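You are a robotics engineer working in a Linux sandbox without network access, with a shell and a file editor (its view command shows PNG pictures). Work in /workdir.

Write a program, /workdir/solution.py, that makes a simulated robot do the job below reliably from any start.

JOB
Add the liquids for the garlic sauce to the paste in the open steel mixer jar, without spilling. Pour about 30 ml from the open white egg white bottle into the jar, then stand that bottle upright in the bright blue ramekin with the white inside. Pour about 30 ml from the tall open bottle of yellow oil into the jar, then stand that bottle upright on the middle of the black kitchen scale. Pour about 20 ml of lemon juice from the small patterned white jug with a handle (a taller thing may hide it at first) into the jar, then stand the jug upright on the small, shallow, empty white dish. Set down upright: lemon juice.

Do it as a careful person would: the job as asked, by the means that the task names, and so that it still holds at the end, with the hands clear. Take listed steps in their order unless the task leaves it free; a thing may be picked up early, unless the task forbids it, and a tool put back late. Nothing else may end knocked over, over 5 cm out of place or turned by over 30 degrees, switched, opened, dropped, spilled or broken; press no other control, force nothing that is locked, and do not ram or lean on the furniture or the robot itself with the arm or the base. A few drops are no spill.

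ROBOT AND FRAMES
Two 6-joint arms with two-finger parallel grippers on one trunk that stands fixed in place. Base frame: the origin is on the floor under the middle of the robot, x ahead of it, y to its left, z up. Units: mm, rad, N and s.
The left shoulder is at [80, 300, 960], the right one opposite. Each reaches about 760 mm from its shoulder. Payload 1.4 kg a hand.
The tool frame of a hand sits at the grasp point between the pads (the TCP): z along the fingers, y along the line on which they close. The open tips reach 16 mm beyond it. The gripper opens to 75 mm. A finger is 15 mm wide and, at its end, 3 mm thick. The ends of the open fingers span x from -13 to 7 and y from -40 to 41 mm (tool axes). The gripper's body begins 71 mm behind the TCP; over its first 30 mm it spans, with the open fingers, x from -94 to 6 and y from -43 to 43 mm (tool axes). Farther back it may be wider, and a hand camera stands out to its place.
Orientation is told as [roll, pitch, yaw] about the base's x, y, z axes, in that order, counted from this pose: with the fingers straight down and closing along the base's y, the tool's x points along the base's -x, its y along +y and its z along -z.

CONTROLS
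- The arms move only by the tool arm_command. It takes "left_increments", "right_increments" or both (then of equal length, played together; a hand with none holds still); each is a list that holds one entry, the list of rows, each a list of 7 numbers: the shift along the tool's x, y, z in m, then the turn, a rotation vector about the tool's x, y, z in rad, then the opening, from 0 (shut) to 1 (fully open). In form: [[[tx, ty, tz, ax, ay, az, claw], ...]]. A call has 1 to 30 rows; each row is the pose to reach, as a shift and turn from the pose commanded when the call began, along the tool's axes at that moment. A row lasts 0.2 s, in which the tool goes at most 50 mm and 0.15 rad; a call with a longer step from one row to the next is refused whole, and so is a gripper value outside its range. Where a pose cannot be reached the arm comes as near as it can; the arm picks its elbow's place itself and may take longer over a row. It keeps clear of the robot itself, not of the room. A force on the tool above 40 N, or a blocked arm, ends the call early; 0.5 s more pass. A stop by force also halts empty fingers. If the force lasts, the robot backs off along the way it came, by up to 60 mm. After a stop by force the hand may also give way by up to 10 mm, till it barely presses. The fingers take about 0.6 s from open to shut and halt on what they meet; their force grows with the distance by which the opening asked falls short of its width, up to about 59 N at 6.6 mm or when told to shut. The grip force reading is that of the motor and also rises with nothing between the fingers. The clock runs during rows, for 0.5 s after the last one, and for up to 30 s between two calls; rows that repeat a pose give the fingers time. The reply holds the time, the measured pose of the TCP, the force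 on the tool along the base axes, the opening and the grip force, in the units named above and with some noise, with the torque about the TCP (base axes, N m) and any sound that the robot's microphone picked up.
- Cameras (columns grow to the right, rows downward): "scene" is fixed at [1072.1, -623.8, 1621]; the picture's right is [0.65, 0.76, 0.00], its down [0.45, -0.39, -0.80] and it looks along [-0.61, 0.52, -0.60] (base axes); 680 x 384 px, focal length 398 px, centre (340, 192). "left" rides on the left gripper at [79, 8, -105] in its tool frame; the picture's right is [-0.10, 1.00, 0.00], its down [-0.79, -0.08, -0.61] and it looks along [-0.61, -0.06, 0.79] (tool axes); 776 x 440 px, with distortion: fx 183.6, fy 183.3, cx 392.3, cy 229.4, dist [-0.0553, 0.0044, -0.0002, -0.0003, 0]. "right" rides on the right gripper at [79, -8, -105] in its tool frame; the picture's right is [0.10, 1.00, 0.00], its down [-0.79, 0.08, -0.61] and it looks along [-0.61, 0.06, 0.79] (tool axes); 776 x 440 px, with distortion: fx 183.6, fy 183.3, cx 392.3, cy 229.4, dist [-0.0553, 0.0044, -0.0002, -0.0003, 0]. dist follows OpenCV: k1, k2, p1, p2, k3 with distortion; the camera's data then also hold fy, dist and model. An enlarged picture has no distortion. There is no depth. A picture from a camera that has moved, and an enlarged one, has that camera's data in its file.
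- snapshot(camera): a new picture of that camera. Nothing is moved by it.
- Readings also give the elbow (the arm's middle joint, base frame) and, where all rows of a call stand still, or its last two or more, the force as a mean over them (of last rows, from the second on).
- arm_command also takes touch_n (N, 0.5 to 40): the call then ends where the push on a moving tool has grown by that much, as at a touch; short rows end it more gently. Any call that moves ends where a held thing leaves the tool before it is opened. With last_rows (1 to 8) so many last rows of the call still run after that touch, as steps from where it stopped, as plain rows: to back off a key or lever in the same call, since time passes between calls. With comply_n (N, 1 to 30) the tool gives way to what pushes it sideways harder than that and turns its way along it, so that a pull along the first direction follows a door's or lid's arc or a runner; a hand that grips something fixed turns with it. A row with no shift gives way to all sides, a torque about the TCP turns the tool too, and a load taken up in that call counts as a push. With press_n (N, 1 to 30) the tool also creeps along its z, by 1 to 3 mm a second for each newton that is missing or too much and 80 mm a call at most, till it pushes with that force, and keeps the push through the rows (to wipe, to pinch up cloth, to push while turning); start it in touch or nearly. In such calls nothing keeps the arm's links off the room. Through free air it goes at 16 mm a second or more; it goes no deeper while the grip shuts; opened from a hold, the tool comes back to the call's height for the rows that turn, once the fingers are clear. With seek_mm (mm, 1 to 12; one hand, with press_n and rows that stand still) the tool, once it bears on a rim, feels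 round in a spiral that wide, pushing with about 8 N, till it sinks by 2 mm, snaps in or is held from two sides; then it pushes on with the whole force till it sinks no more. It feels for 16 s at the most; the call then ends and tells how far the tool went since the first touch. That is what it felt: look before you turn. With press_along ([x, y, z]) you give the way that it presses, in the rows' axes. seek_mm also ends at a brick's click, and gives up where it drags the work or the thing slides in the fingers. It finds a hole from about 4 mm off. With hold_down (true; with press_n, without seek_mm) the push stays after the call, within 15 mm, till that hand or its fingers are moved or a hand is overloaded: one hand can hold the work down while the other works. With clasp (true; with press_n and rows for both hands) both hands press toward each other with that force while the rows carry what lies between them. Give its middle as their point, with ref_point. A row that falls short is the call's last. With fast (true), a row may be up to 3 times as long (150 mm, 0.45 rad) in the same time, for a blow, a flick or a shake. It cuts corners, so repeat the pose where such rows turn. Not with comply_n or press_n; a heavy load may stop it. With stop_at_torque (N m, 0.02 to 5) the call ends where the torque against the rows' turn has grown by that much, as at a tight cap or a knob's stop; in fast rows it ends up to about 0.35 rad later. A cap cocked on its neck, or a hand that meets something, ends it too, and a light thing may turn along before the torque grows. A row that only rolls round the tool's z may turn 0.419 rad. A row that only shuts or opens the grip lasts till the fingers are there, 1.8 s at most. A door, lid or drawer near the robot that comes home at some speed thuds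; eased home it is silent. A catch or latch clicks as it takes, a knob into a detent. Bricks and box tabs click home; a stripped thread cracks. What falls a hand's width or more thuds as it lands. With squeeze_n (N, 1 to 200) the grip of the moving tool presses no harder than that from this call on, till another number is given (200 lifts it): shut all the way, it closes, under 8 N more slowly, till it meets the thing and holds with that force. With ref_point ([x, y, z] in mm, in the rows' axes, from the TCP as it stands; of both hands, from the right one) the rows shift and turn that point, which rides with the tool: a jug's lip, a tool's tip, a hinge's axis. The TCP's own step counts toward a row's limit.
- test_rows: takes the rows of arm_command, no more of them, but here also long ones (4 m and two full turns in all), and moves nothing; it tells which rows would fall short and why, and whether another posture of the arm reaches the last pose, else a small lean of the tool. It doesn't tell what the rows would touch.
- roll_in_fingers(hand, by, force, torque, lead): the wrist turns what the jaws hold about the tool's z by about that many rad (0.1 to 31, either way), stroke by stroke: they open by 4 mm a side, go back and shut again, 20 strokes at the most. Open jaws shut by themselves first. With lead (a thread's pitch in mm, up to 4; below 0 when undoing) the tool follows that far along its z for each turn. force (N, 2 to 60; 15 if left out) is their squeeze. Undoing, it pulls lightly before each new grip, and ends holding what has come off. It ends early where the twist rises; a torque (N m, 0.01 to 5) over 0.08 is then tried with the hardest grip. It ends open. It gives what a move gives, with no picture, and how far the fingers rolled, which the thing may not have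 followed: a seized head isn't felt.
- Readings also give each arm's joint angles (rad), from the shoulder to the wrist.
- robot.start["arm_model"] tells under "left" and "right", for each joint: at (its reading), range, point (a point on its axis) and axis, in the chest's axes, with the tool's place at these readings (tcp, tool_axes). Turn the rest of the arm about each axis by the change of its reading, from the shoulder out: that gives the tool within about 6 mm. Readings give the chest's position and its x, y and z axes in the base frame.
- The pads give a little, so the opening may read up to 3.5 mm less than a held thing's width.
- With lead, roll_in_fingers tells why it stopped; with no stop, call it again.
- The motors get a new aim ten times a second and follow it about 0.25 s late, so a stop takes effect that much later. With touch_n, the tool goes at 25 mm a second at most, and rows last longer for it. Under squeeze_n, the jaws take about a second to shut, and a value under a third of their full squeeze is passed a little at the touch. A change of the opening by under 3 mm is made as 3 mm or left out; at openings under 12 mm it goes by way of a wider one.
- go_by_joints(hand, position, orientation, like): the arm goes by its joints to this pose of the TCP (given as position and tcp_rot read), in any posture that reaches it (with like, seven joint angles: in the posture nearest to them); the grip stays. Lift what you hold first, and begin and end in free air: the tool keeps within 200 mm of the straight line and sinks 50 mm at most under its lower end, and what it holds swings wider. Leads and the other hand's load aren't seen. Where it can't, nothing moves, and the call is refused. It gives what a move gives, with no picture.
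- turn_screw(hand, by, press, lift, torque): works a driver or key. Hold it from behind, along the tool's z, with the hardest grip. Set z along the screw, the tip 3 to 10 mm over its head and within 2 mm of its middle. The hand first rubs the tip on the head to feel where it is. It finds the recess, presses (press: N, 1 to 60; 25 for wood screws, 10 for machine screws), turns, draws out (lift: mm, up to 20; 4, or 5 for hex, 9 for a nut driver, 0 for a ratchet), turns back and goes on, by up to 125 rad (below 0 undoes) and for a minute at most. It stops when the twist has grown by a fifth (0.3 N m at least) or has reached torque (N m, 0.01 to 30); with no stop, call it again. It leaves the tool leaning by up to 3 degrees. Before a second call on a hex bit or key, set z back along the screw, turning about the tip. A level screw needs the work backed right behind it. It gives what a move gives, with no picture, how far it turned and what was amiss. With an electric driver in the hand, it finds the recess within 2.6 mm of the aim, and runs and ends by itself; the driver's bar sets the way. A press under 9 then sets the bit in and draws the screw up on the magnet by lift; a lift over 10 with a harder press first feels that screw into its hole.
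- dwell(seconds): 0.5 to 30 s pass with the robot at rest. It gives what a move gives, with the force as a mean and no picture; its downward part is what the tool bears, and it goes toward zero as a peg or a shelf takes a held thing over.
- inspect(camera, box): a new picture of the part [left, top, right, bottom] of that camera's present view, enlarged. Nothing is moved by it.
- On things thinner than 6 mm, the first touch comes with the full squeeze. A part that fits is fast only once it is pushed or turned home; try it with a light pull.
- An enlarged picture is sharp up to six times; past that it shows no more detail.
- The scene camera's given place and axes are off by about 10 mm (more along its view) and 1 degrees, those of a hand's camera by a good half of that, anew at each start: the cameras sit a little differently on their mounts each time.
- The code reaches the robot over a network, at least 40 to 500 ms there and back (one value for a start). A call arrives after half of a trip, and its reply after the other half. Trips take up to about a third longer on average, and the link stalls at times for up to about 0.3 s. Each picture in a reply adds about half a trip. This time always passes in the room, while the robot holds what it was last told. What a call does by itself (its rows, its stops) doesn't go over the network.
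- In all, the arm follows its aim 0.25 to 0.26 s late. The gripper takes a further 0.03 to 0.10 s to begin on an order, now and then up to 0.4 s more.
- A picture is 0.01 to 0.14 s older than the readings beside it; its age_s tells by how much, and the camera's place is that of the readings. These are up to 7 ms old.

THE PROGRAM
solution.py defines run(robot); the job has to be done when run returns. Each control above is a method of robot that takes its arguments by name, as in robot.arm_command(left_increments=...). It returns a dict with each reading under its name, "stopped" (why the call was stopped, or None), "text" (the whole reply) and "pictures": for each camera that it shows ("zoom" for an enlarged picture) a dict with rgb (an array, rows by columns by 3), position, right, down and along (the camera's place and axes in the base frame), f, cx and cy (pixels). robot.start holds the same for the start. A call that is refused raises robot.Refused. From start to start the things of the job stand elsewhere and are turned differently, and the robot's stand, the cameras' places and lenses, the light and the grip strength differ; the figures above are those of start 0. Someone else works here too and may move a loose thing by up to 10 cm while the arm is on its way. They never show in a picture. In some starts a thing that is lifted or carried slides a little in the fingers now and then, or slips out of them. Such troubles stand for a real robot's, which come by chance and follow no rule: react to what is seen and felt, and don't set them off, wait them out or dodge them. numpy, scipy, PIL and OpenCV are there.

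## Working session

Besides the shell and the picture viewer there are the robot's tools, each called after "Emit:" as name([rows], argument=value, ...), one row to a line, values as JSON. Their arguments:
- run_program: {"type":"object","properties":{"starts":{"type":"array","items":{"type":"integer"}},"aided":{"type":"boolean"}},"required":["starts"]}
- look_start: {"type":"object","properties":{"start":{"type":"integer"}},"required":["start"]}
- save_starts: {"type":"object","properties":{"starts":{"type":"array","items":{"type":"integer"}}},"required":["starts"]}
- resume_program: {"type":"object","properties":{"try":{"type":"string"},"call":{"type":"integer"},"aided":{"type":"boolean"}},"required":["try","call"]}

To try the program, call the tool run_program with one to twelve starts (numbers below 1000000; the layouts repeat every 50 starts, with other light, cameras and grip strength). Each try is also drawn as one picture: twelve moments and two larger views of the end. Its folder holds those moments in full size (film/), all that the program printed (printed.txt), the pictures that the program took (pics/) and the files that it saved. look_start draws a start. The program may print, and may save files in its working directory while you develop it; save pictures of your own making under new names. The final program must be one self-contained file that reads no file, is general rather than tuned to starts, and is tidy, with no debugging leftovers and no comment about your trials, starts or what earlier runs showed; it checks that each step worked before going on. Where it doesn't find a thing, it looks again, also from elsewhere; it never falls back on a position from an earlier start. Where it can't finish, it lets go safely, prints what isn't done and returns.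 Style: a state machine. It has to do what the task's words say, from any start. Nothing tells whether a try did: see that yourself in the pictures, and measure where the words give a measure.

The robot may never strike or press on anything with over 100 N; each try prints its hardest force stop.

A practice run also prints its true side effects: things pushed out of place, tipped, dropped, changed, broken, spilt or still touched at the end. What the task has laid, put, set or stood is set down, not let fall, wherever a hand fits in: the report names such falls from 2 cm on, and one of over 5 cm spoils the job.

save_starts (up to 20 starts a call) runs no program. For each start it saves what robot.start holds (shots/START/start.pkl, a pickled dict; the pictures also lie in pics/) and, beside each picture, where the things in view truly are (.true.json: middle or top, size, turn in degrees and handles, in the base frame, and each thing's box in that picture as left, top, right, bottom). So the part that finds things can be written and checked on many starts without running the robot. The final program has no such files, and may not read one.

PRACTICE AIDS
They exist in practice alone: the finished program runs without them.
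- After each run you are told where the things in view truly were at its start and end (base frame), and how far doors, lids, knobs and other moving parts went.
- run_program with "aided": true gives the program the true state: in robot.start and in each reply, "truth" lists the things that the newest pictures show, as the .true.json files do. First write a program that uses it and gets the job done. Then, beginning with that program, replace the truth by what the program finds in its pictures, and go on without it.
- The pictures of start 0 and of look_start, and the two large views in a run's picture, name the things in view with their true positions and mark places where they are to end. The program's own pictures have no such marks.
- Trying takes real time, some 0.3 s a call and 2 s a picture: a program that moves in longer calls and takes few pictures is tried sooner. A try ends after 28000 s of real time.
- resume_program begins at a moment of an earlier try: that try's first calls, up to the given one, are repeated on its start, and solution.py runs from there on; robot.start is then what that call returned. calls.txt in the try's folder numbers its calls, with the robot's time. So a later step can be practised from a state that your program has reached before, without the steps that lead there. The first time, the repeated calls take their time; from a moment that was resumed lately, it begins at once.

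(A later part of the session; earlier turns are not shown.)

Emit:
run_program(starts=[200,201,250,65,67,56,26,24], aided=true)

```text
start 200: the program ran to its end; ended at 386 s after 307 calls; force stops 0; side effects: none; picture: runs/030_start200/film.png
truly, at the start (base frame, mm): egg white bottle middle [506.0, 76.0, 969.0], turned -94.0 degrees; steel mixer jar middle [654.0, -20.0, 986.0], turned -180.0 degrees; ramekin middle [509.0, 238.0, 923.0], turned 171.0 degrees; oil bottle middle [620.0, -162.0, 1009.0], turned 151.0 degrees; kitchen scale pan top [598.0, -350.0, 918.0], turned -90.0 degrees; lemon juice jug middle [730.0, -225.0, 940.0], turned -90.0 degrees; dip dish middle [494.0, -175.0, 913.0], turned -171.0 degrees; kitchen scale tare button middle [494.0, -405.0, 919.0], slid to -0.0 (shut 0.0, open 2.0); kitchen scale middle [580.0, -350.0, 909.0], turned -90.0 degrees; lid clip middle [510.0, 591.0, 918.0], turned to 0.0 degrees (shut 0.0, open 95.0); top drawer middle [689.0, -58.0, 779.0], slid to 0.0 (shut 0.0, open 475.0); lid clip middle [636.0, 534.0, 918.0], turned to 0.0 degrees (shut 0.0, open 95.0); salt pot middle [750.0, -515.0, 920.0], turned -90.0 degrees; domed lid middle [590.0, 600.0, 950.0], turned -90.0 degrees; small feed cap middle [590.0, 600.0, 1004.0], turned -90.0 degrees
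truly, at the end (base frame, mm): egg white bottle middle [596.0, -351.0, 987.0], turned -139.0 degrees; steel mixer jar middle [654.0, -20.0, 986.0], turned -180.0 degrees; ramekin middle [509.0, 238.0, 923.0], turned 171.0 degrees; oil bottle middle [620.0, -162.0, 1009.0], turned 151.0 degrees; kitchen scale pan top [598.0, -350.0, 918.0], turned -90.0 degrees; lemon juice jug middle [730.0, -225.0, 940.0], turned -90.0 degrees; dip dish middle [494.0, -175.0, 913.0], turned -171.0 degrees; kitchen scale tare button middle [494.0, -405.0, 919.0], slid to -0.0 (shut 0.0, open 2.0); kitchen scale middle [580.0, -350.0, 909.0], turned -90.0 degrees; egg white bottle cap middle [550.0, 350.0, 908.0], turned -90.0 degrees; lid clip middle [510.0, 591.0, 918.0], turned to 0.0 degrees (shut 0.0, open 95.0); salt pot middle [750.0, -515.0, 920.0], turned -90.0 degrees; small feed cap middle [590.0, 600.0, 1004.0], turned -90.0 degrees; domed lid middle [590.0, 600.0, 950.0], turned -90.0 degrees; lid clip middle [636.0, 534.0, 918.0], turned to 0.0 degrees (shut 0.0, open 95.0)
truly, parts that move: kitchen scale tare button slides from 0 (shut) to 2 (open) mm: -0 at the start, -0 to -0 on the way, -0 at the end; lid clip turns from 0 (shut) to 95 (open) degrees: 0 at the start, 0 to 0 on the way, 0 at the end; top drawer slides from 0 (shut) to 475 (open) mm: 0 at the start, 0 to 0 on the way, 0 at the end; lid clip turns from 0 (shut) to 95 (open) degrees: 0 at the start, 0 to 0 on the way, 0 at the end; speed dial turns from 0 (shut) to 120 (open) degrees: 0 at the start, 0 to 0 on the way, 0 at the end; overload reset button slides from 0 (shut) to 3 (open) mm: -0 at the start, -0 to -0 on the way, -0 at the end; drive coupler turns from 0 (shut) to 360 (open) degrees: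 -0 at the start, -0 to -0 on the way, -0 at the end; lid clip turns from 0 (shut) to 95 (open) degrees: 0 at the start, 0 to 0 on the way, 0 at the end
sim 384.9 real 2611 MB 384 poured {'egg': 0, 'oil': 0, 'jug': 0} left [] [('est', [('egg', 0.0), ('egg', 29.8), ('egg', 29.5)])]

start 201: the program ran to its end; ended at 442 s after 322 calls; force stops 0; side effects: none; picture: runs/030_start201/film.png
truly, at the start (base frame, mm): egg white bottle middle [414.0, 143.0, 969.0], turned -56.0 degrees; steel mixer jar middle [504.0, -20.0, 986.0], turned -180.0 degrees; ramekin middle [529.0, 198.0, 923.0], turned -90.0 degrees; oil bottle middle [493.0, -206.0, 1009.0], turned 77.0 degrees; kitchen scale pan top [448.0, -350.0, 918.0], turned -90.0 degrees; lemon juice jug middle [596.0, -213.0, 940.0], turned -84.0 degrees; dip dish middle [348.0, -175.0, 913.0], turned -69.0 degrees; egg white bottle cap middle [400.0, 350.0, 908.0], turned -90.0 degrees; kitchen scale tare button middle [344.0, -405.0, 919.0], slid to -0.0 (shut 0.0, open 2.0); kitchen scale middle [430.0, -350.0, 909.0], turned -90.0 degrees; lid clip middle [486.0, 534.0, 918.0], turned to 0.0 degrees (shut 0.0, open 95.0); lid clip middle [360.0, 591.0, 918.0], turned to 0.0 degrees (shut 0.0, open 95.0); small feed cap middle [440.0, 600.0, 1004.0], turned -90.0 degrees; domed lid middle [440.0, 600.0, 950.0], turned -90.0 degrees; salt pot middle [600.0, -515.0, 920.0], turned -90.0 degrees; overload reset button middle [645.0, 89.0, 1032.0], slid to -0.0 (shut 0.0, open 3.0)
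truly, at the end (base frame, mm): egg white bottle middle [446.0, -351.0, 987.0], turned -112.0 degrees; steel mixer jar middle [504.0, -20.0, 986.0], turned 180.0 degrees; ramekin middle [529.0, 198.0, 923.0], turned -90.0 degrees; oil bottle middle [493.0, -206.0, 1009.0], turned 77.0 degrees; kitchen scale pan top [448.0, -350.0, 918.0], turned -90.0 degrees; lemon juice jug middle [596.0, -213.0, 940.0], turned -84.0 degrees; dip dish middle [348.0, -175.0, 913.0], turned -69.0 degrees; kitchen scale tare button middle [344.0, -405.0, 919.0], slid to -0.0 (shut 0.0, open 2.0); kitchen scale middle [430.0, -350.0, 909.0], turned -90.0 degrees; egg white bottle cap middle [400.0, 350.0, 908.0], turned -90.0 degrees; small feed cap middle [440.0, 600.0, 1004.0], turned -90.0 degrees; lid clip middle [486.0, 534.0, 918.0], turned to 0.0 degrees (shut 0.0, open 95.0); lid clip middle [360.0, 591.0, 918.0], turned to 0.0 degrees (shut 0.0, open 95.0); domed lid middle [440.0, 600.0, 950.0], turned -90.0 degrees; salt pot middle [600.0, -515.0, 920.0], turned -90.0 degrees; drive coupler middle [700.0, 150.0, 1075.0], turned to -0.0 degrees (shut 0.0, open 360.0)
truly, parts that move: kitchen scale tare button slides from 0 (shut) to 2 (open) mm: -0 at the start, -0 to -0 on the way, -0 at the end; lid clip turns from 0 (shut) to 95 (open) degrees: 0 at the start, 0 to 0 on the way, 0 at the end; lid clip turns from 0 (shut) to 95 (open) degrees: 0 at the start, 0 to 0 on the way, 0 at the end; overload reset button slides from 0 (shut) to 3 (open) mm: -0 at the start, -0 to -0 on the way, -0 at the end; drive coupler turns from 0 (shut) to 360 (open) degrees: -0 at the start, -0 to -0 on the way, -0 at the end; lid clip turns from 0 (shut) to 95 (open) degrees: 0 at the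 start, 0 to 0 on the way, 0 at the end; speed dial turns from 0 (shut) to 120 (open) degrees: 0 at the start, 0 to 0 on the way, 0 at the end; top drawer slides from 0 (shut) to 475 (open) mm: 0 at the start, 0 to 0 on the way, 0 at the end
sim 440.8 real 2788 MB 383 poured {'egg': 0, 'oil': 0, 'jug': 0} left [] ['87 lift: stopped in row 10 (right hand): the held thing left the tool; the comm', ('est', [('egg', 0.0), ('egg', 29.8), ('egg', 29.7)])]

start 250: the program ran to its end; ended at 339 s after 305 calls; force stops 0; side effects: none; picture: runs/030_start250/film.png
truly, at the start (base frame, mm): egg white bottle middle [506.0, 76.0, 969.0], turned -94.0 degrees; steel mixer jar middle [654.0, -20.0, 986.0], turned -180.0 degrees; ramekin middle [509.0, 238.0, 923.0], turned 171.0 degrees; oil bottle middle [620.0, -162.0, 1009.0], turned 151.0 degrees; kitchen scale pan top [598.0, -350.0, 918.0], turned -90.0 degrees; lemon juice jug middle [730.0, -225.0, 940.0], turned -90.0 degrees; dip dish middle [494.0, -175.0, 913.0], turned -171.0 degrees; kitchen scale tare button middle [494.0, -405.0, 919.0], slid to -0.0 (shut 0.0, open 2.0); kitchen scale middle [580.0, -350.0, 909.0], turned -90.0 degrees; egg white bottle cap middle [550.0, 350.0, 908.0], turned -90.0 degrees; lid clip middle [510.0, 591.0, 918.0], turned to 0.0 degrees (shut 0.0, open 95.0); top drawer middle [689.0, -58.0, 779.0], slid to 0.0 (shut 0.0, open 475.0); lid clip middle [636.0, 534.0, 918.0], turned to 0.0 degrees (shut 0.0, open 95.0); salt pot middle [750.0, -515.0, 920.0], turned -90.0 degrees; domed lid middle [590.0, 600.0, 950.0], turned -90.0 degrees; small feed cap middle [590.0, 600.0, 1004.0], turned -90.0 degrees
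truly, at the end (base frame, mm): egg white bottle middle [596.0, -353.0, 987.0], turned 160.0 degrees; steel mixer jar middle [654.0, -20.0, 986.0], turned -180.0 degrees; ramekin middle [509.0, 238.0, 923.0], turned 171.0 degrees; oil bottle middle [620.0, -162.0, 1009.0], turned 151.0 degrees; kitchen scale pan top [598.0, -350.0, 918.0], turned -90.0 degrees; lemon juice jug middle [730.0, -225.0, 940.0], turned -90.0 degrees; dip dish middle [494.0, -175.0, 913.0], turned -171.0 degrees; kitchen scale tare button middle [494.0, -405.0, 919.0], slid to -0.0 (shut 0.0, open 2.0); kitchen scale middle [580.0, -350.0, 909.0], turned -90.0 degrees; egg white bottle cap middle [550.0, 350.0, 908.0], turned -90.0 degrees; salt pot middle [750.0, -515.0, 920.0], turned -90.0 degrees; small feed cap middle [590.0, 600.0, 1004.0], turned -90.0 degrees; lid clip middle [510.0, 591.0, 918.0], turned to 0.0 degrees (shut 0.0, open 95.0); domed lid middle [590.0, 600.0, 950.0], turned -90.0 degrees; lid clip middle [636.0, 534.0, 918.0], turned to 0.0 degrees (shut 0.0, open 95.0)
truly, parts that move: kitchen scale tare button slides from 0 (shut) to 2 (open) mm: -0 at the start, -0 to -0 on the way, -0 at the end; lid clip turns from 0 (shut) to 95 (open) degrees: 0 at the start, 0 to 0 on the way, 0 at the end; top drawer slides from 0 (shut) to 475 (open) mm: 0 at the start, 0 to 0 on the way, 0 at the end; lid clip turns from 0 (shut) to 95 (open) degrees: 0 at the start, 0 to 0 on the way, 0 at the end; speed dial turns from 0 (shut) to 120 (open) degrees: 0 at the start, 0 to 0 on the way, 0 at the end; overload reset button slides from 0 (shut) to 3 (open) mm: -0 at the start, -0 to -0 on the way, -0 at the end; drive coupler turns from 0 (shut) to 360 (open) degrees: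 -0 at the start, -0 to -0 on the way, -0 at the end; lid clip turns from 0 (shut) to 95 (open) degrees: 0 at the start, 0 to 0 on the way, 0 at the end
sim 338.3 real 2745 MB 384 poured {'egg': 0, 'oil': 0, 'jug': 0} left [] [('est', [('egg', 0.0), ('egg', 29.6), ('egg', 29.7)])]

start 65: the program ran to its end; ended at 418 s after 440 calls; force stops 0; side effects: none; picture: runs/030_start65/film.png
truly, at the start (base frame, mm): egg white bottle middle [440.0, 207.0, 969.0], turned -19.0 degrees; steel mixer jar middle [554.0, -20.0, 986.0], turned -180.0 degrees; ramekin middle [561.0, 281.0, 923.0], turned -116.0 degrees; oil bottle middle [551.0, -173.0, 1009.0], turned -14.0 degrees; kitchen scale pan top [498.0, -350.0, 918.0], turned -90.0 degrees; lemon juice jug middle [643.0, -202.0, 940.0], turned -83.0 degrees; dip dish middle [400.0, -177.0, 913.0], turned 26.0 degrees; kitchen scale tare button middle [394.0, -405.0, 919.0], slid to -0.0 (shut 0.0, open 2.0); egg white bottle cap middle [450.0, 350.0, 908.0], turned -90.0 degrees; kitchen scale middle [480.0, -350.0, 909.0], turned -90.0 degrees; lid clip middle [410.0, 591.0, 918.0], turned to 0.0 degrees (shut 0.0, open 95.0); lid clip middle [536.0, 534.0, 918.0], turned to 0.0 degrees (shut 0.0, open 95.0); domed lid middle [490.0, 600.0, 950.0], turned -90.0 degrees; small feed cap middle [490.0, 600.0, 1004.0], turned -90.0 degrees; top drawer middle [589.0, -58.0, 779.0], slid to 0.0 (shut 0.0, open 475.0); whipping rotor middle [570.0, -20.0, 941.0], turned to -0.0 degrees (shut 0.0, open 360.0)
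truly, at the end (base frame, mm): egg white bottle middle [440.0, 207.0, 969.0], turned -19.0 degrees; steel mixer jar middle [554.0, -20.0, 986.0], turned 180.0 degrees; ramekin middle [561.0, 281.0, 923.0], turned -116.0 degrees; oil bottle middle [405.0, -178.0, 1017.0], turned -25.0 degrees; kitchen scale pan top [498.0, -350.0, 918.0], turned -90.0 degrees; lemon juice jug middle [509.0, -362.0, 958.0], turned -51.0 degrees; dip dish middle [400.0, -177.0, 913.0], turned 26.0 degrees; kitchen scale tare button middle [394.0, -405.0, 919.0], slid to -0.0 (shut 0.0, open 2.0); kitchen scale middle [480.0, -350.0, 909.0], turned -90.0 degrees; egg white bottle cap middle [450.0, 350.0, 908.0], turned -90.0 degrees; small feed cap middle [490.0, 600.0, 1004.0], turned -90.0 degrees; lid clip middle [410.0, 591.0, 918.0], turned to 0.0 degrees (shut 0.0, open 95.0); lid clip middle [536.0, 534.0, 918.0], turned to 0.0 degrees (shut 0.0, open 95.0); domed lid middle [490.0, 600.0, 950.0], turned -90.0 degrees; salt pot middle [650.0, -515.0, 920.0], turned -90.0 degrees; lid clip middle [525.0, 672.0, 918.0], turned to 0.0 degrees (shut 0.0, open 95.0)
truly, parts that move: kitchen scale tare button slides from 0 (shut) to 2 (open) mm: -0 at the start, -0 to -0 on the way, -0 at the end; lid clip turns from 0 (shut) to 95 (open) degrees: 0 at the start, 0 to 0 on the way, 0 at the end; lid clip turns from 0 (shut) to 95 (open) degrees: 0 at the start, 0 to 0 on the way, 0 at the end; top drawer slides from 0 (shut) to 475 (open) mm: 0 at the start, 0 to 0 on the way, 0 at the end; whipping rotor turns from 0 (shut) to 360 (open) degrees: -0 at the start, -0 to -0 on the way, 0 at the end; speed dial turns from 0 (shut) to 120 (open) degrees: 0 at the start, 0 to 0 on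 the way, 0 at the end; lid clip turns from 0 (shut) to 95 (open) degrees: 0 at the start, 0 to 0 on the way, 0 at the end; overload reset button slides from 0 (shut) to 3 (open) mm: -0 at the start, -0 to -0 on the way, -0 at the end
sim 417.2 real 3301 MB 391 poured {'egg': 0, 'oil': 0, 'jug': 0} left [] ['233 lift: the oil bottle has slid in the fingers', '405 pour: the jar no longer looks as it did', ('est', [('oil', 0.0), ('oil', 29.6), ('jug', 0.0), ('jug', 18.8)])]

start 67: the program ran to its end; ended at 485 s after 387 calls; force stops 0; side effects: none; picture: runs/030_start67/film.png
truly, at the start (base frame, mm): egg white bottle middle [521.0, 155.0, 969.0], turned -87.0 degrees; steel mixer jar middle [554.0, 30.0, 986.0], turned -180.0 degrees; ramekin middle [576.0, 330.0, 923.0], turned -97.0 degrees; oil bottle middle [503.0, -139.0, 1009.0], turned 0.0 degrees; kitchen scale pan top [498.0, -300.0, 918.0], turned -90.0 degrees; lemon juice jug middle [602.0, -146.0, 940.0], turned 114.0 degrees; dip dish middle [410.0, -90.0, 913.0], turned -90.0 degrees; egg white bottle cap middle [450.0, 400.0, 908.0], turned -90.0 degrees; kitchen scale middle [480.0, -300.0, 909.0], turned -90.0 degrees; lid clip middle [410.0, 641.0, 918.0], turned to 0.0 degrees (shut 0.0, open 95.0); lid clip middle [536.0, 584.0, 918.0], turned to 0.0 degrees (shut 0.0, open 95.0); salt pot middle [650.0, -465.0, 920.0], turned -90.0 degrees; speed dial middle [662.0, 153.0, 970.0], turned to 0.0 degrees (shut 0.0, open 120.0); domed lid middle [490.0, 650.0, 950.0], turned -90.0 degrees; top drawer middle [589.0, -8.0, 779.0], slid to 0.0 (shut 0.0, open 475.0)
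truly, at the end (base frame, mm): egg white bottle middle [521.0, 155.0, 969.0], turned -87.0 degrees; steel mixer jar middle [554.0, 30.0, 986.0], turned -180.0 degrees; ramekin middle [576.0, 330.0, 923.0], turned -97.0 degrees; oil bottle middle [413.0, -87.0, 1017.0], turned 20.0 degrees; kitchen scale pan top [498.0, -300.0, 918.0], turned -90.0 degrees; lemon juice jug middle [510.0, -291.0, 958.0], turned 42.0 degrees; dip dish middle [410.0, -90.0, 913.0], turned -90.0 degrees; kitchen scale tare button middle [394.0, -355.0, 919.0], slid to -0.0 (shut 0.0, open 2.0); kitchen scale middle [480.0, -300.0, 909.0], turned -90.0 degrees; egg white bottle cap middle [450.0, 400.0, 908.0], turned -90.0 degrees; small feed cap middle [490.0, 650.0, 1004.0], turned -90.0 degrees; salt pot middle [650.0, -465.0, 920.0], turned -90.0 degrees; lid clip middle [536.0, 584.0, 918.0], turned to 0.0 degrees (shut 0.0, open 95.0); domed lid middle [490.0, 650.0, 950.0], turned -90.0 degrees; speed dial middle [662.0, 153.0, 970.0], turned to 0.0 degrees (shut 0.0, open 120.0); drive coupler middle [750.0, 200.0, 1075.0], turned to -0.0 degrees (shut 0.0, open 360.0)
truly, parts that move: lid clip turns from 0 (shut) to 95 (open) degrees: 0 at the start, 0 to 0 on the way, 0 at the end; lid clip turns from 0 (shut) to 95 (open) degrees: 0 at the start, 0 to 0 on the way, 0 at the end; speed dial turns from 0 (shut) to 120 (open) degrees: 0 at the start, 0 to 0 on the way, 0 at the end; top drawer slides from 0 (shut) to 475 (open) mm: 0 at the start, 0 to 0 on the way, 0 at the end; drive coupler turns from 0 (shut) to 360 (open) degrees: -0 at the start, -0 to -0 on the way, -0 at the end; kitchen scale tare button slides from 0 (shut) to 2 (open) mm: -0 at the start, -0 to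 -0 on the way, -0 at the end; lid clip turns from 0 (shut) to 95 (open) degrees: 0 at the start, 0 to 0 on the way, 0 at the end; overload reset button slides from 0 (shut) to 3 (open) mm: -0 at the start, -0 to -0 on the way, -0 at the end
sim 484.0 real 3690 MB 410 poured {'egg': 0, 'oil': 0, 'jug': 0} left [] [('est', [('oil', 0.0), ('oil', 29.4), ('jug', 0.0), ('jug', 20.0)])]

start 56: the program ran to its end; ended at 471 s after 426 calls; force stops 0; side effects: none; picture: runs/030_start56/film.png
truly, at the start (base frame, mm): egg white bottle middle [556.0, 177.0, 969.0], turned -76.0 degrees; steel mixer jar middle [554.0, -20.0, 986.0], turned -180.0 degrees; ramekin middle [560.0, 290.0, 923.0], turned 144.0 degrees; oil bottle middle [539.0, -185.0, 1009.0], turned 62.0 degrees; kitchen scale pan top [498.0, -350.0, 918.0], turned -90.0 degrees; lemon juice jug middle [649.0, -241.0, 940.0], turned 81.0 degrees; dip dish middle [409.0, -174.0, 913.0], turned -168.0 degrees; egg white bottle cap middle [450.0, 350.0, 908.0], turned -90.0 degrees; kitchen scale middle [480.0, -350.0, 909.0], turned -90.0 degrees; lid clip middle [410.0, 591.0, 918.0], turned to 0.0 degrees (shut 0.0, open 95.0); lid clip middle [536.0, 534.0, 918.0], turned to 0.0 degrees (shut 0.0, open 95.0); domed lid middle [490.0, 600.0, 950.0], turned -90.0 degrees; small feed cap middle [490.0, 600.0, 1004.0], turned -90.0 degrees; top drawer middle [589.0, -58.0, 779.0], slid to 0.0 (shut 0.0, open 475.0); salt pot middle [650.0, -515.0, 920.0], turned -90.0 degrees; speed dial middle [662.0, 103.0, 970.0], turned to 0.0 degrees (shut 0.0, open 120.0)
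truly, at the end (base frame, mm): egg white bottle middle [556.0, 177.0, 969.0], turned -76.0 degrees; steel mixer jar middle [554.0, -20.0, 986.0], turned -180.0 degrees; ramekin middle [560.0, 290.0, 923.0], turned 144.0 degrees; oil bottle middle [413.0, -174.0, 1017.0], turned 54.0 degrees; kitchen scale pan top [498.0, -350.0, 918.0], turned -90.0 degrees; lemon juice jug middle [514.0, -346.0, 958.0], turned 29.0 degrees; dip dish middle [409.0, -174.0, 913.0], turned -168.0 degrees; kitchen scale tare button middle [394.0, -405.0, 919.0], slid to -0.0 (shut 0.0, open 2.0); kitchen scale middle [480.0, -350.0, 909.0], turned -90.0 degrees; egg white bottle cap middle [450.0, 350.0, 908.0], turned -90.0 degrees; small feed cap middle [490.0, 600.0, 1004.0], turned -90.0 degrees; lid clip middle [536.0, 534.0, 918.0], turned to 0.0 degrees (shut 0.0, open 95.0); domed lid middle [490.0, 600.0, 950.0], turned -90.0 degrees; salt pot middle [650.0, -515.0, 920.0], turned -90.0 degrees; speed dial middle [662.0, 103.0, 970.0], turned to 0.0 degrees (shut 0.0, open 120.0)
truly, parts that move: lid clip turns from 0 (shut) to 95 (open) degrees: 0 at the start, 0 to 0 on the way, 0 at the end; lid clip turns from 0 (shut) to 95 (open) degrees: 0 at the start, 0 to 0 on the way, 0 at the end; top drawer slides from 0 (shut) to 475 (open) mm: 0 at the start, 0 to 0 on the way, 0 at the end; speed dial turns from 0 (shut) to 120 (open) degrees: 0 at the start, 0 to 0 on the way, 0 at the end; drive coupler turns from 0 (shut) to 360 (open) degrees: -0 at the start, -0 to -0 on the way, -0 at the end; kitchen scale tare button slides from 0 (shut) to 2 (open) mm: -0 at the start, -0 to -0 on the way, -0 at the end; lid clip turns from 0 (shut) to 95 (open) degrees: 0 at the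 start, 0 to 0 on the way, 0 at the end; overload reset button slides from 0 (shut) to 3 (open) mm: -0 at the start, -0 to -0 on the way, -0 at the end
sim 470.6 real 3576 MB 777 poured {'egg': 0, 'oil': 0, 'jug': 0} left [] ['43 close: the oil is not where it was', ('est', [('oil', 0.0), ('oil', 29.5), ('jug', 0.0), ('jug', 19.8)])]

start 26: the program ran to its end; ended at 332 s after 375 calls; force stops 0; side effects: none; picture: runs/030_start26/film.png
truly, at the start (base frame, mm): egg white bottle middle [436.0, 294.0, 969.0], turned -125.0 degrees; steel mixer jar middle [551.0, 12.0, 986.0], turned -89.0 degrees; ramekin middle [541.0, 258.0, 923.0], turned 75.0 degrees; oil bottle middle [529.0, -153.0, 1009.0], turned 121.0 degrees; kitchen scale pan top [498.0, -300.0, 918.0], turned -90.0 degrees; lemon juice jug middle [638.0, -184.0, 940.0], turned 92.0 degrees; dip dish middle [393.0, -143.0, 913.0], turned 7.0 degrees; kitchen scale tare button middle [394.0, -355.0, 919.0], slid to -0.0 (shut 0.0, open 2.0); kitchen scale middle [480.0, -300.0, 909.0], turned -90.0 degrees; egg white bottle cap middle [450.0, 400.0, 908.0], turned -90.0 degrees; lid clip middle [410.0, 641.0, 918.0], turned to 0.0 degrees (shut 0.0, open 95.0); domed lid middle [490.0, 650.0, 950.0], turned -90.0 degrees; lid clip middle [536.0, 584.0, 918.0], turned to 0.0 degrees (shut 0.0, open 95.0); small feed cap middle [490.0, 650.0, 1004.0], turned -90.0 degrees; salt pot middle [650.0, -465.0, 920.0], turned -90.0 degrees; top drawer middle [589.0, -8.0, 779.0], slid to 0.0 (shut 0.0, open 475.0)
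truly, at the end (base frame, mm): egg white bottle middle [541.0, 258.0, 977.0], turned -135.0 degrees; steel mixer jar middle [551.0, 12.0, 986.0], turned -89.0 degrees; ramekin middle [541.0, 258.0, 923.0], turned 75.0 degrees; oil bottle middle [497.0, -301.0, 1027.0], turned 130.0 degrees; kitchen scale pan top [498.0, -300.0, 918.0], turned -90.0 degrees; lemon juice jug middle [401.0, -128.0, 948.0], turned 70.0 degrees; dip dish middle [393.0, -143.0, 913.0], turned 7.0 degrees; kitchen scale tare button middle [394.0, -355.0, 919.0], slid to -0.0 (shut 0.0, open 2.0); egg white bottle cap middle [450.0, 400.0, 908.0], turned -90.0 degrees; kitchen scale middle [480.0, -300.0, 909.0], turned -90.0 degrees; small feed cap middle [490.0, 650.0, 1004.0], turned -90.0 degrees; lid clip middle [410.0, 641.0, 918.0], turned to 0.0 degrees (shut 0.0, open 95.0); lid clip middle [536.0, 584.0, 918.0], turned to 0.0 degrees (shut 0.0, open 95.0); domed lid middle [490.0, 650.0, 950.0], turned -90.0 degrees; salt pot middle [650.0, -465.0, 920.0], turned -90.0 degrees; speed dial middle [662.0, 153.0, 970.0], turned to 0.0 degrees (shut 0.0, open 120.0)
truly, parts that move: kitchen scale tare button slides from 0 (shut) to 2 (open) mm: -0 at the start, -0 to -0 on the way, -0 at the end; lid clip turns from 0 (shut) to 95 (open) degrees: 0 at the start, 0 to 0 on the way, 0 at the end; lid clip turns from 0 (shut) to 95 (open) degrees: 0 at the start, 0 to 0 on the way, 0 at the end; top drawer slides from 0 (shut) to 475 (open) mm: 0 at the start, 0 to 0 on the way, 0 at the end; speed dial turns from 0 (shut) to 120 (open) degrees: 0 at the start, 0 to 0 on the way, 0 at the end; lid clip turns from 0 (shut) to 95 (open) degrees: 0 at the start, 0 to 0 on the way, 0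 at the end; drive coupler turns from 0 (shut) to 360 (open) degrees: -0 at the start, -0 to -0 on the way, -0 at the end; overload reset button slides from 0 (shut) to 3 (open) mm: -0 at the start, -0 to -0 on the way, -0 at the end
sim 332.4 real 2998 MB 391 poured {'egg': 30, 'oil': 30, 'jug': 20} left [] []

start 24: the program ran to its end; ended at 326 s after 364 calls; force stops 0; side effects: none; picture: runs/030_start24/film.png
truly, at the start (base frame, mm): egg white bottle middle [558.0, 60.0, 969.0], turned 166.0 degrees; steel mixer jar middle [554.0, -70.0, 986.0], turned -180.0 degrees; ramekin middle [485.0, 205.0, 923.0], turned 119.0 degrees; oil bottle middle [552.0, -198.0, 1009.0], turned 175.0 degrees; kitchen scale pan top [498.0, -400.0, 918.0], turned -90.0 degrees; lemon juice jug middle [653.0, -285.0, 940.0], turned -95.0 degrees; dip dish middle [420.0, -248.0, 913.0], turned 5.0 degrees; egg white bottle cap middle [450.0, 300.0, 908.0], turned -90.0 degrees; kitchen scale tare button middle [394.0, -455.0, 919.0], slid to -0.0 (shut 0.0, open 2.0); kitchen scale middle [480.0, -400.0, 909.0], turned -90.0 degrees; lid clip middle [410.0, 541.0, 918.0], turned to 0.0 degrees (shut 0.0, open 95.0); lid clip middle [536.0, 484.0, 918.0], turned to 0.0 degrees (shut 0.0, open 95.0); domed lid middle [490.0, 550.0, 950.0], turned -90.0 degrees; small feed cap middle [490.0, 550.0, 1004.0], turned -90.0 degrees; top drawer middle [589.0, -108.0, 779.0], slid to 0.0 (shut 0.0, open 475.0); second drawer middle [589.0, -108.0, 635.0], slid to 0.0 (shut 0.0, open 475.0)
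truly, at the end (base frame, mm): egg white bottle middle [482.0, 207.0, 977.0], turned -178.0 degrees; steel mixer jar middle [554.0, -70.0, 986.0], turned 180.0 degrees; ramekin middle [485.0, 205.0, 923.0], turned 119.0 degrees; oil bottle middle [495.0, -400.0, 1027.0], turned 91.0 degrees; kitchen scale pan top [498.0, -400.0, 918.0], turned -90.0 degrees; lemon juice jug middle [434.0, -255.0, 948.0], turned -35.0 degrees; dip dish middle [420.0, -248.0, 913.0], turned 5.0 degrees; kitchen scale tare button middle [394.0, -455.0, 919.0], slid to -0.0 (shut 0.0, open 2.0); kitchen scale middle [480.0, -400.0, 909.0], turned -90.0 degrees; egg white bottle cap middle [450.0, 300.0, 908.0], turned -90.0 degrees; small feed cap middle [490.0, 550.0, 1004.0], turned -90.0 degrees; lid clip middle [410.0, 541.0, 918.0], turned to 0.0 degrees (shut 0.0, open 95.0); domed lid middle [490.0, 550.0, 950.0], turned -90.0 degrees; lid clip middle [536.0, 484.0, 918.0], turned to 0.0 degrees (shut 0.0, open 95.0); salt pot middle [650.0, -565.0, 920.0], turned -90.0 degrees
truly, parts that move: kitchen scale tare button slides from 0 (shut) to 2 (open) mm: -0 at the start, -0 to -0 on the way, -0 at the end; lid clip turns from 0 (shut) to 95 (open) degrees: 0 at the start, 0 to 0 on the way, 0 at the end; lid clip turns from 0 (shut) to 95 (open) degrees: 0 at the start, 0 to 0 on the way, 0 at the end; top drawer slides from 0 (shut) to 475 (open) mm: 0 at the start, 0 to 0 on the way, 0 at the end; second drawer slides from 0 (shut) to 475 (open) mm: 0 at the start, 0 to 0 on the way, 0 at the end; speed dial turns from 0 (shut) to 120 (open) degrees: 0 at the start, 0 to 0 on the way, 0 at the end; drive coupler turns from 0 (shut) to 360 (open) degrees: -0 at the start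, -0 to -0 on the way, -0 at the end; overload reset button slides from 0 (shut) to 3 (open) mm: -0 at the start, -0 to -0 on the way, -0 at the end
sim 326.5 real 3313 MB 422 poured {'egg': 30, 'oil': 29, 'jug': 20} left [] []
```

```bash
cd /workdir; ls runs | tail -30; wc -l src/*.py
```

```text
025_start150
025_start153
025_start61
025_start8
026_start152
026_start25
026_start62
026_start78
027_start14
027_start15
027_start16
027_start17
027_start18
027_start20
027_start21
027_start4
028_start54
028_start64
029_start23
029_start26
029_start27
029_start29
030_start200
030_start201
030_start24
030_start250
030_start26
030_start56
030_start65
030_start67
   166 src/10_geometry.py
   140 src/20_shapes.py
    35 src/25_robot_shape.py
   240 src/30_vision.py
    92 src/35_search.py
   193 src/40_world.py
   179 src/50_rig.py
   304 src/60_plan.py
   173 src/70_pour.py
   480 src/80_job.py
  2002 total
```

```bash
cd /workdir; cat dev/script.py; cat dev/weighed.py; ls runs/030_start200 runs/030_start65; cat dev/mont.py
```

```text
from expt import *
class Script(Traced):
    steps=[]   # (vessel, goal, pour)
    def next_step(self):
        self.errands={k:[] for k in VESSELS}
        if not self.steps: self.troubles.append(('est',self.estimates)); return None
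        k,goal,pour=self.steps.pop(0); VESSELS[k].goal=goal; self.errands[k]=['pour']*pour+['place']
        return self.choose
    def survey(self):
        n=super().survey(); self.estimates=[]; self.next_step(); return n
    look_over=lambda self: Expt.look_over(self)
    def release(self):
        n=super().release(); k=self.thing.name
        if self.errand: return n
        if self.goal.name=='scale':
            read_scale(self,f'w{self.weighings}'); self.weighings+=1
            self.estimates.append((k,round(self.poured[k],1))); self.poured[k]=0.0
        return self.next_step()
E,O,J=1.03,0.92,1.03
TRUE={k:round(v,1) for k,v in {'020_start3_0':12/J,'020_start3_1':19/J,'022_start3_0':3/J,'020_start51_0':35/E,'020_start51_1':33/E,'022_start2_0':31/O,'022_start2_1':27/O,'022_start2_2':29/O,
'023_start53_0':16/J,'023_start53_1':15/J,'023_start53_3':16/J,'023_start101_0':22/E,'023_start101_1':15/E,'023_start101_2':18/E,
'025_start150_0':28/E,'025_start150_1':28/E,'025_start150_2':34/E,'025_start153_0':21/J,'025_start153_1':18/J,
'026_start62_0':25/J,'026_start62_1':16/J,'026_start78_0':24/J,'026_start78_1':19/J,'026_start152_0':33/O,'026_start152_1':30/O,'026_start152_2':29/O,
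}.items()}
runs/030_start200:
calls.txt
film
film.png
log.pkl
notes.txt
pics
printed.txt
solution.py
w0.png
w1.png
w2.png

runs/030_start65:
calls.txt
film
film.png
log.pkl
notes.txt
pics
printed.txt
solution.py
w0.png
w1.png
w2.png
w3.png
import sys, glob, numpy as np, cv2
def mont(files, cols=2, out='pics/a.png', scale=1.0, crop=None, label=True):
    ims=[cv2.imread(f) if isinstance(f,str) else f for f in files]
    if crop: ims=[i[crop[1]:crop[3],crop[0]:crop[2]] for i in ims]
    if scale!=1: ims=[cv2.resize(i,None,fx=scale,fy=scale,interpolation=cv2.INTER_AREA if scale<1 else cv2.INTER_CUBIC) for i in ims]
    H=max(i.shape[0] for i in ims); W=max(i.shape[1] for i in ims)
    rows=(len(ims)+cols-1)//cols
    M=np.zeros((rows*H,cols*W,3),np.uint8)
    for k,i in enumerate(ims):
        y,x=k//cols*H,k%cols*W
        M[y:y+i.shape[0],x:x+i.shape[1]]=i
        if label and isinstance(files[k],str): cv2.putText(M,files[k].split('/')[-1][:-4][:9],(x+2,y+12),0,0.4,(0,255,255),1)
    cv2.imwrite(out,M)
if __name__=='__main__':
    run=sorted(glob.glob(f'runs/{sys.argv[1]}*'))[-1]
    ids=[]
    for a in sys.argv[2].split(','):
        if '-' in a:
            p=a.split('-'); ids+=range(int(p[0]),int(p[1])+1,int(p[2]) if len(p)>2 else 1)
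        else: ids.append(int(a))
    files=[f for i in ids for f in sorted(glob.glob(f'{run}/pics/{i:03d}_*.png'))]
    mont(files,int(sys.argv[3]) if len(sys.argv)>3 else 2,scale=float(sys.argv[4]) if len(sys.argv)>4 else 1,crop=eval(sys.argv[5]) if len(sys.argv)>5 else None)
```

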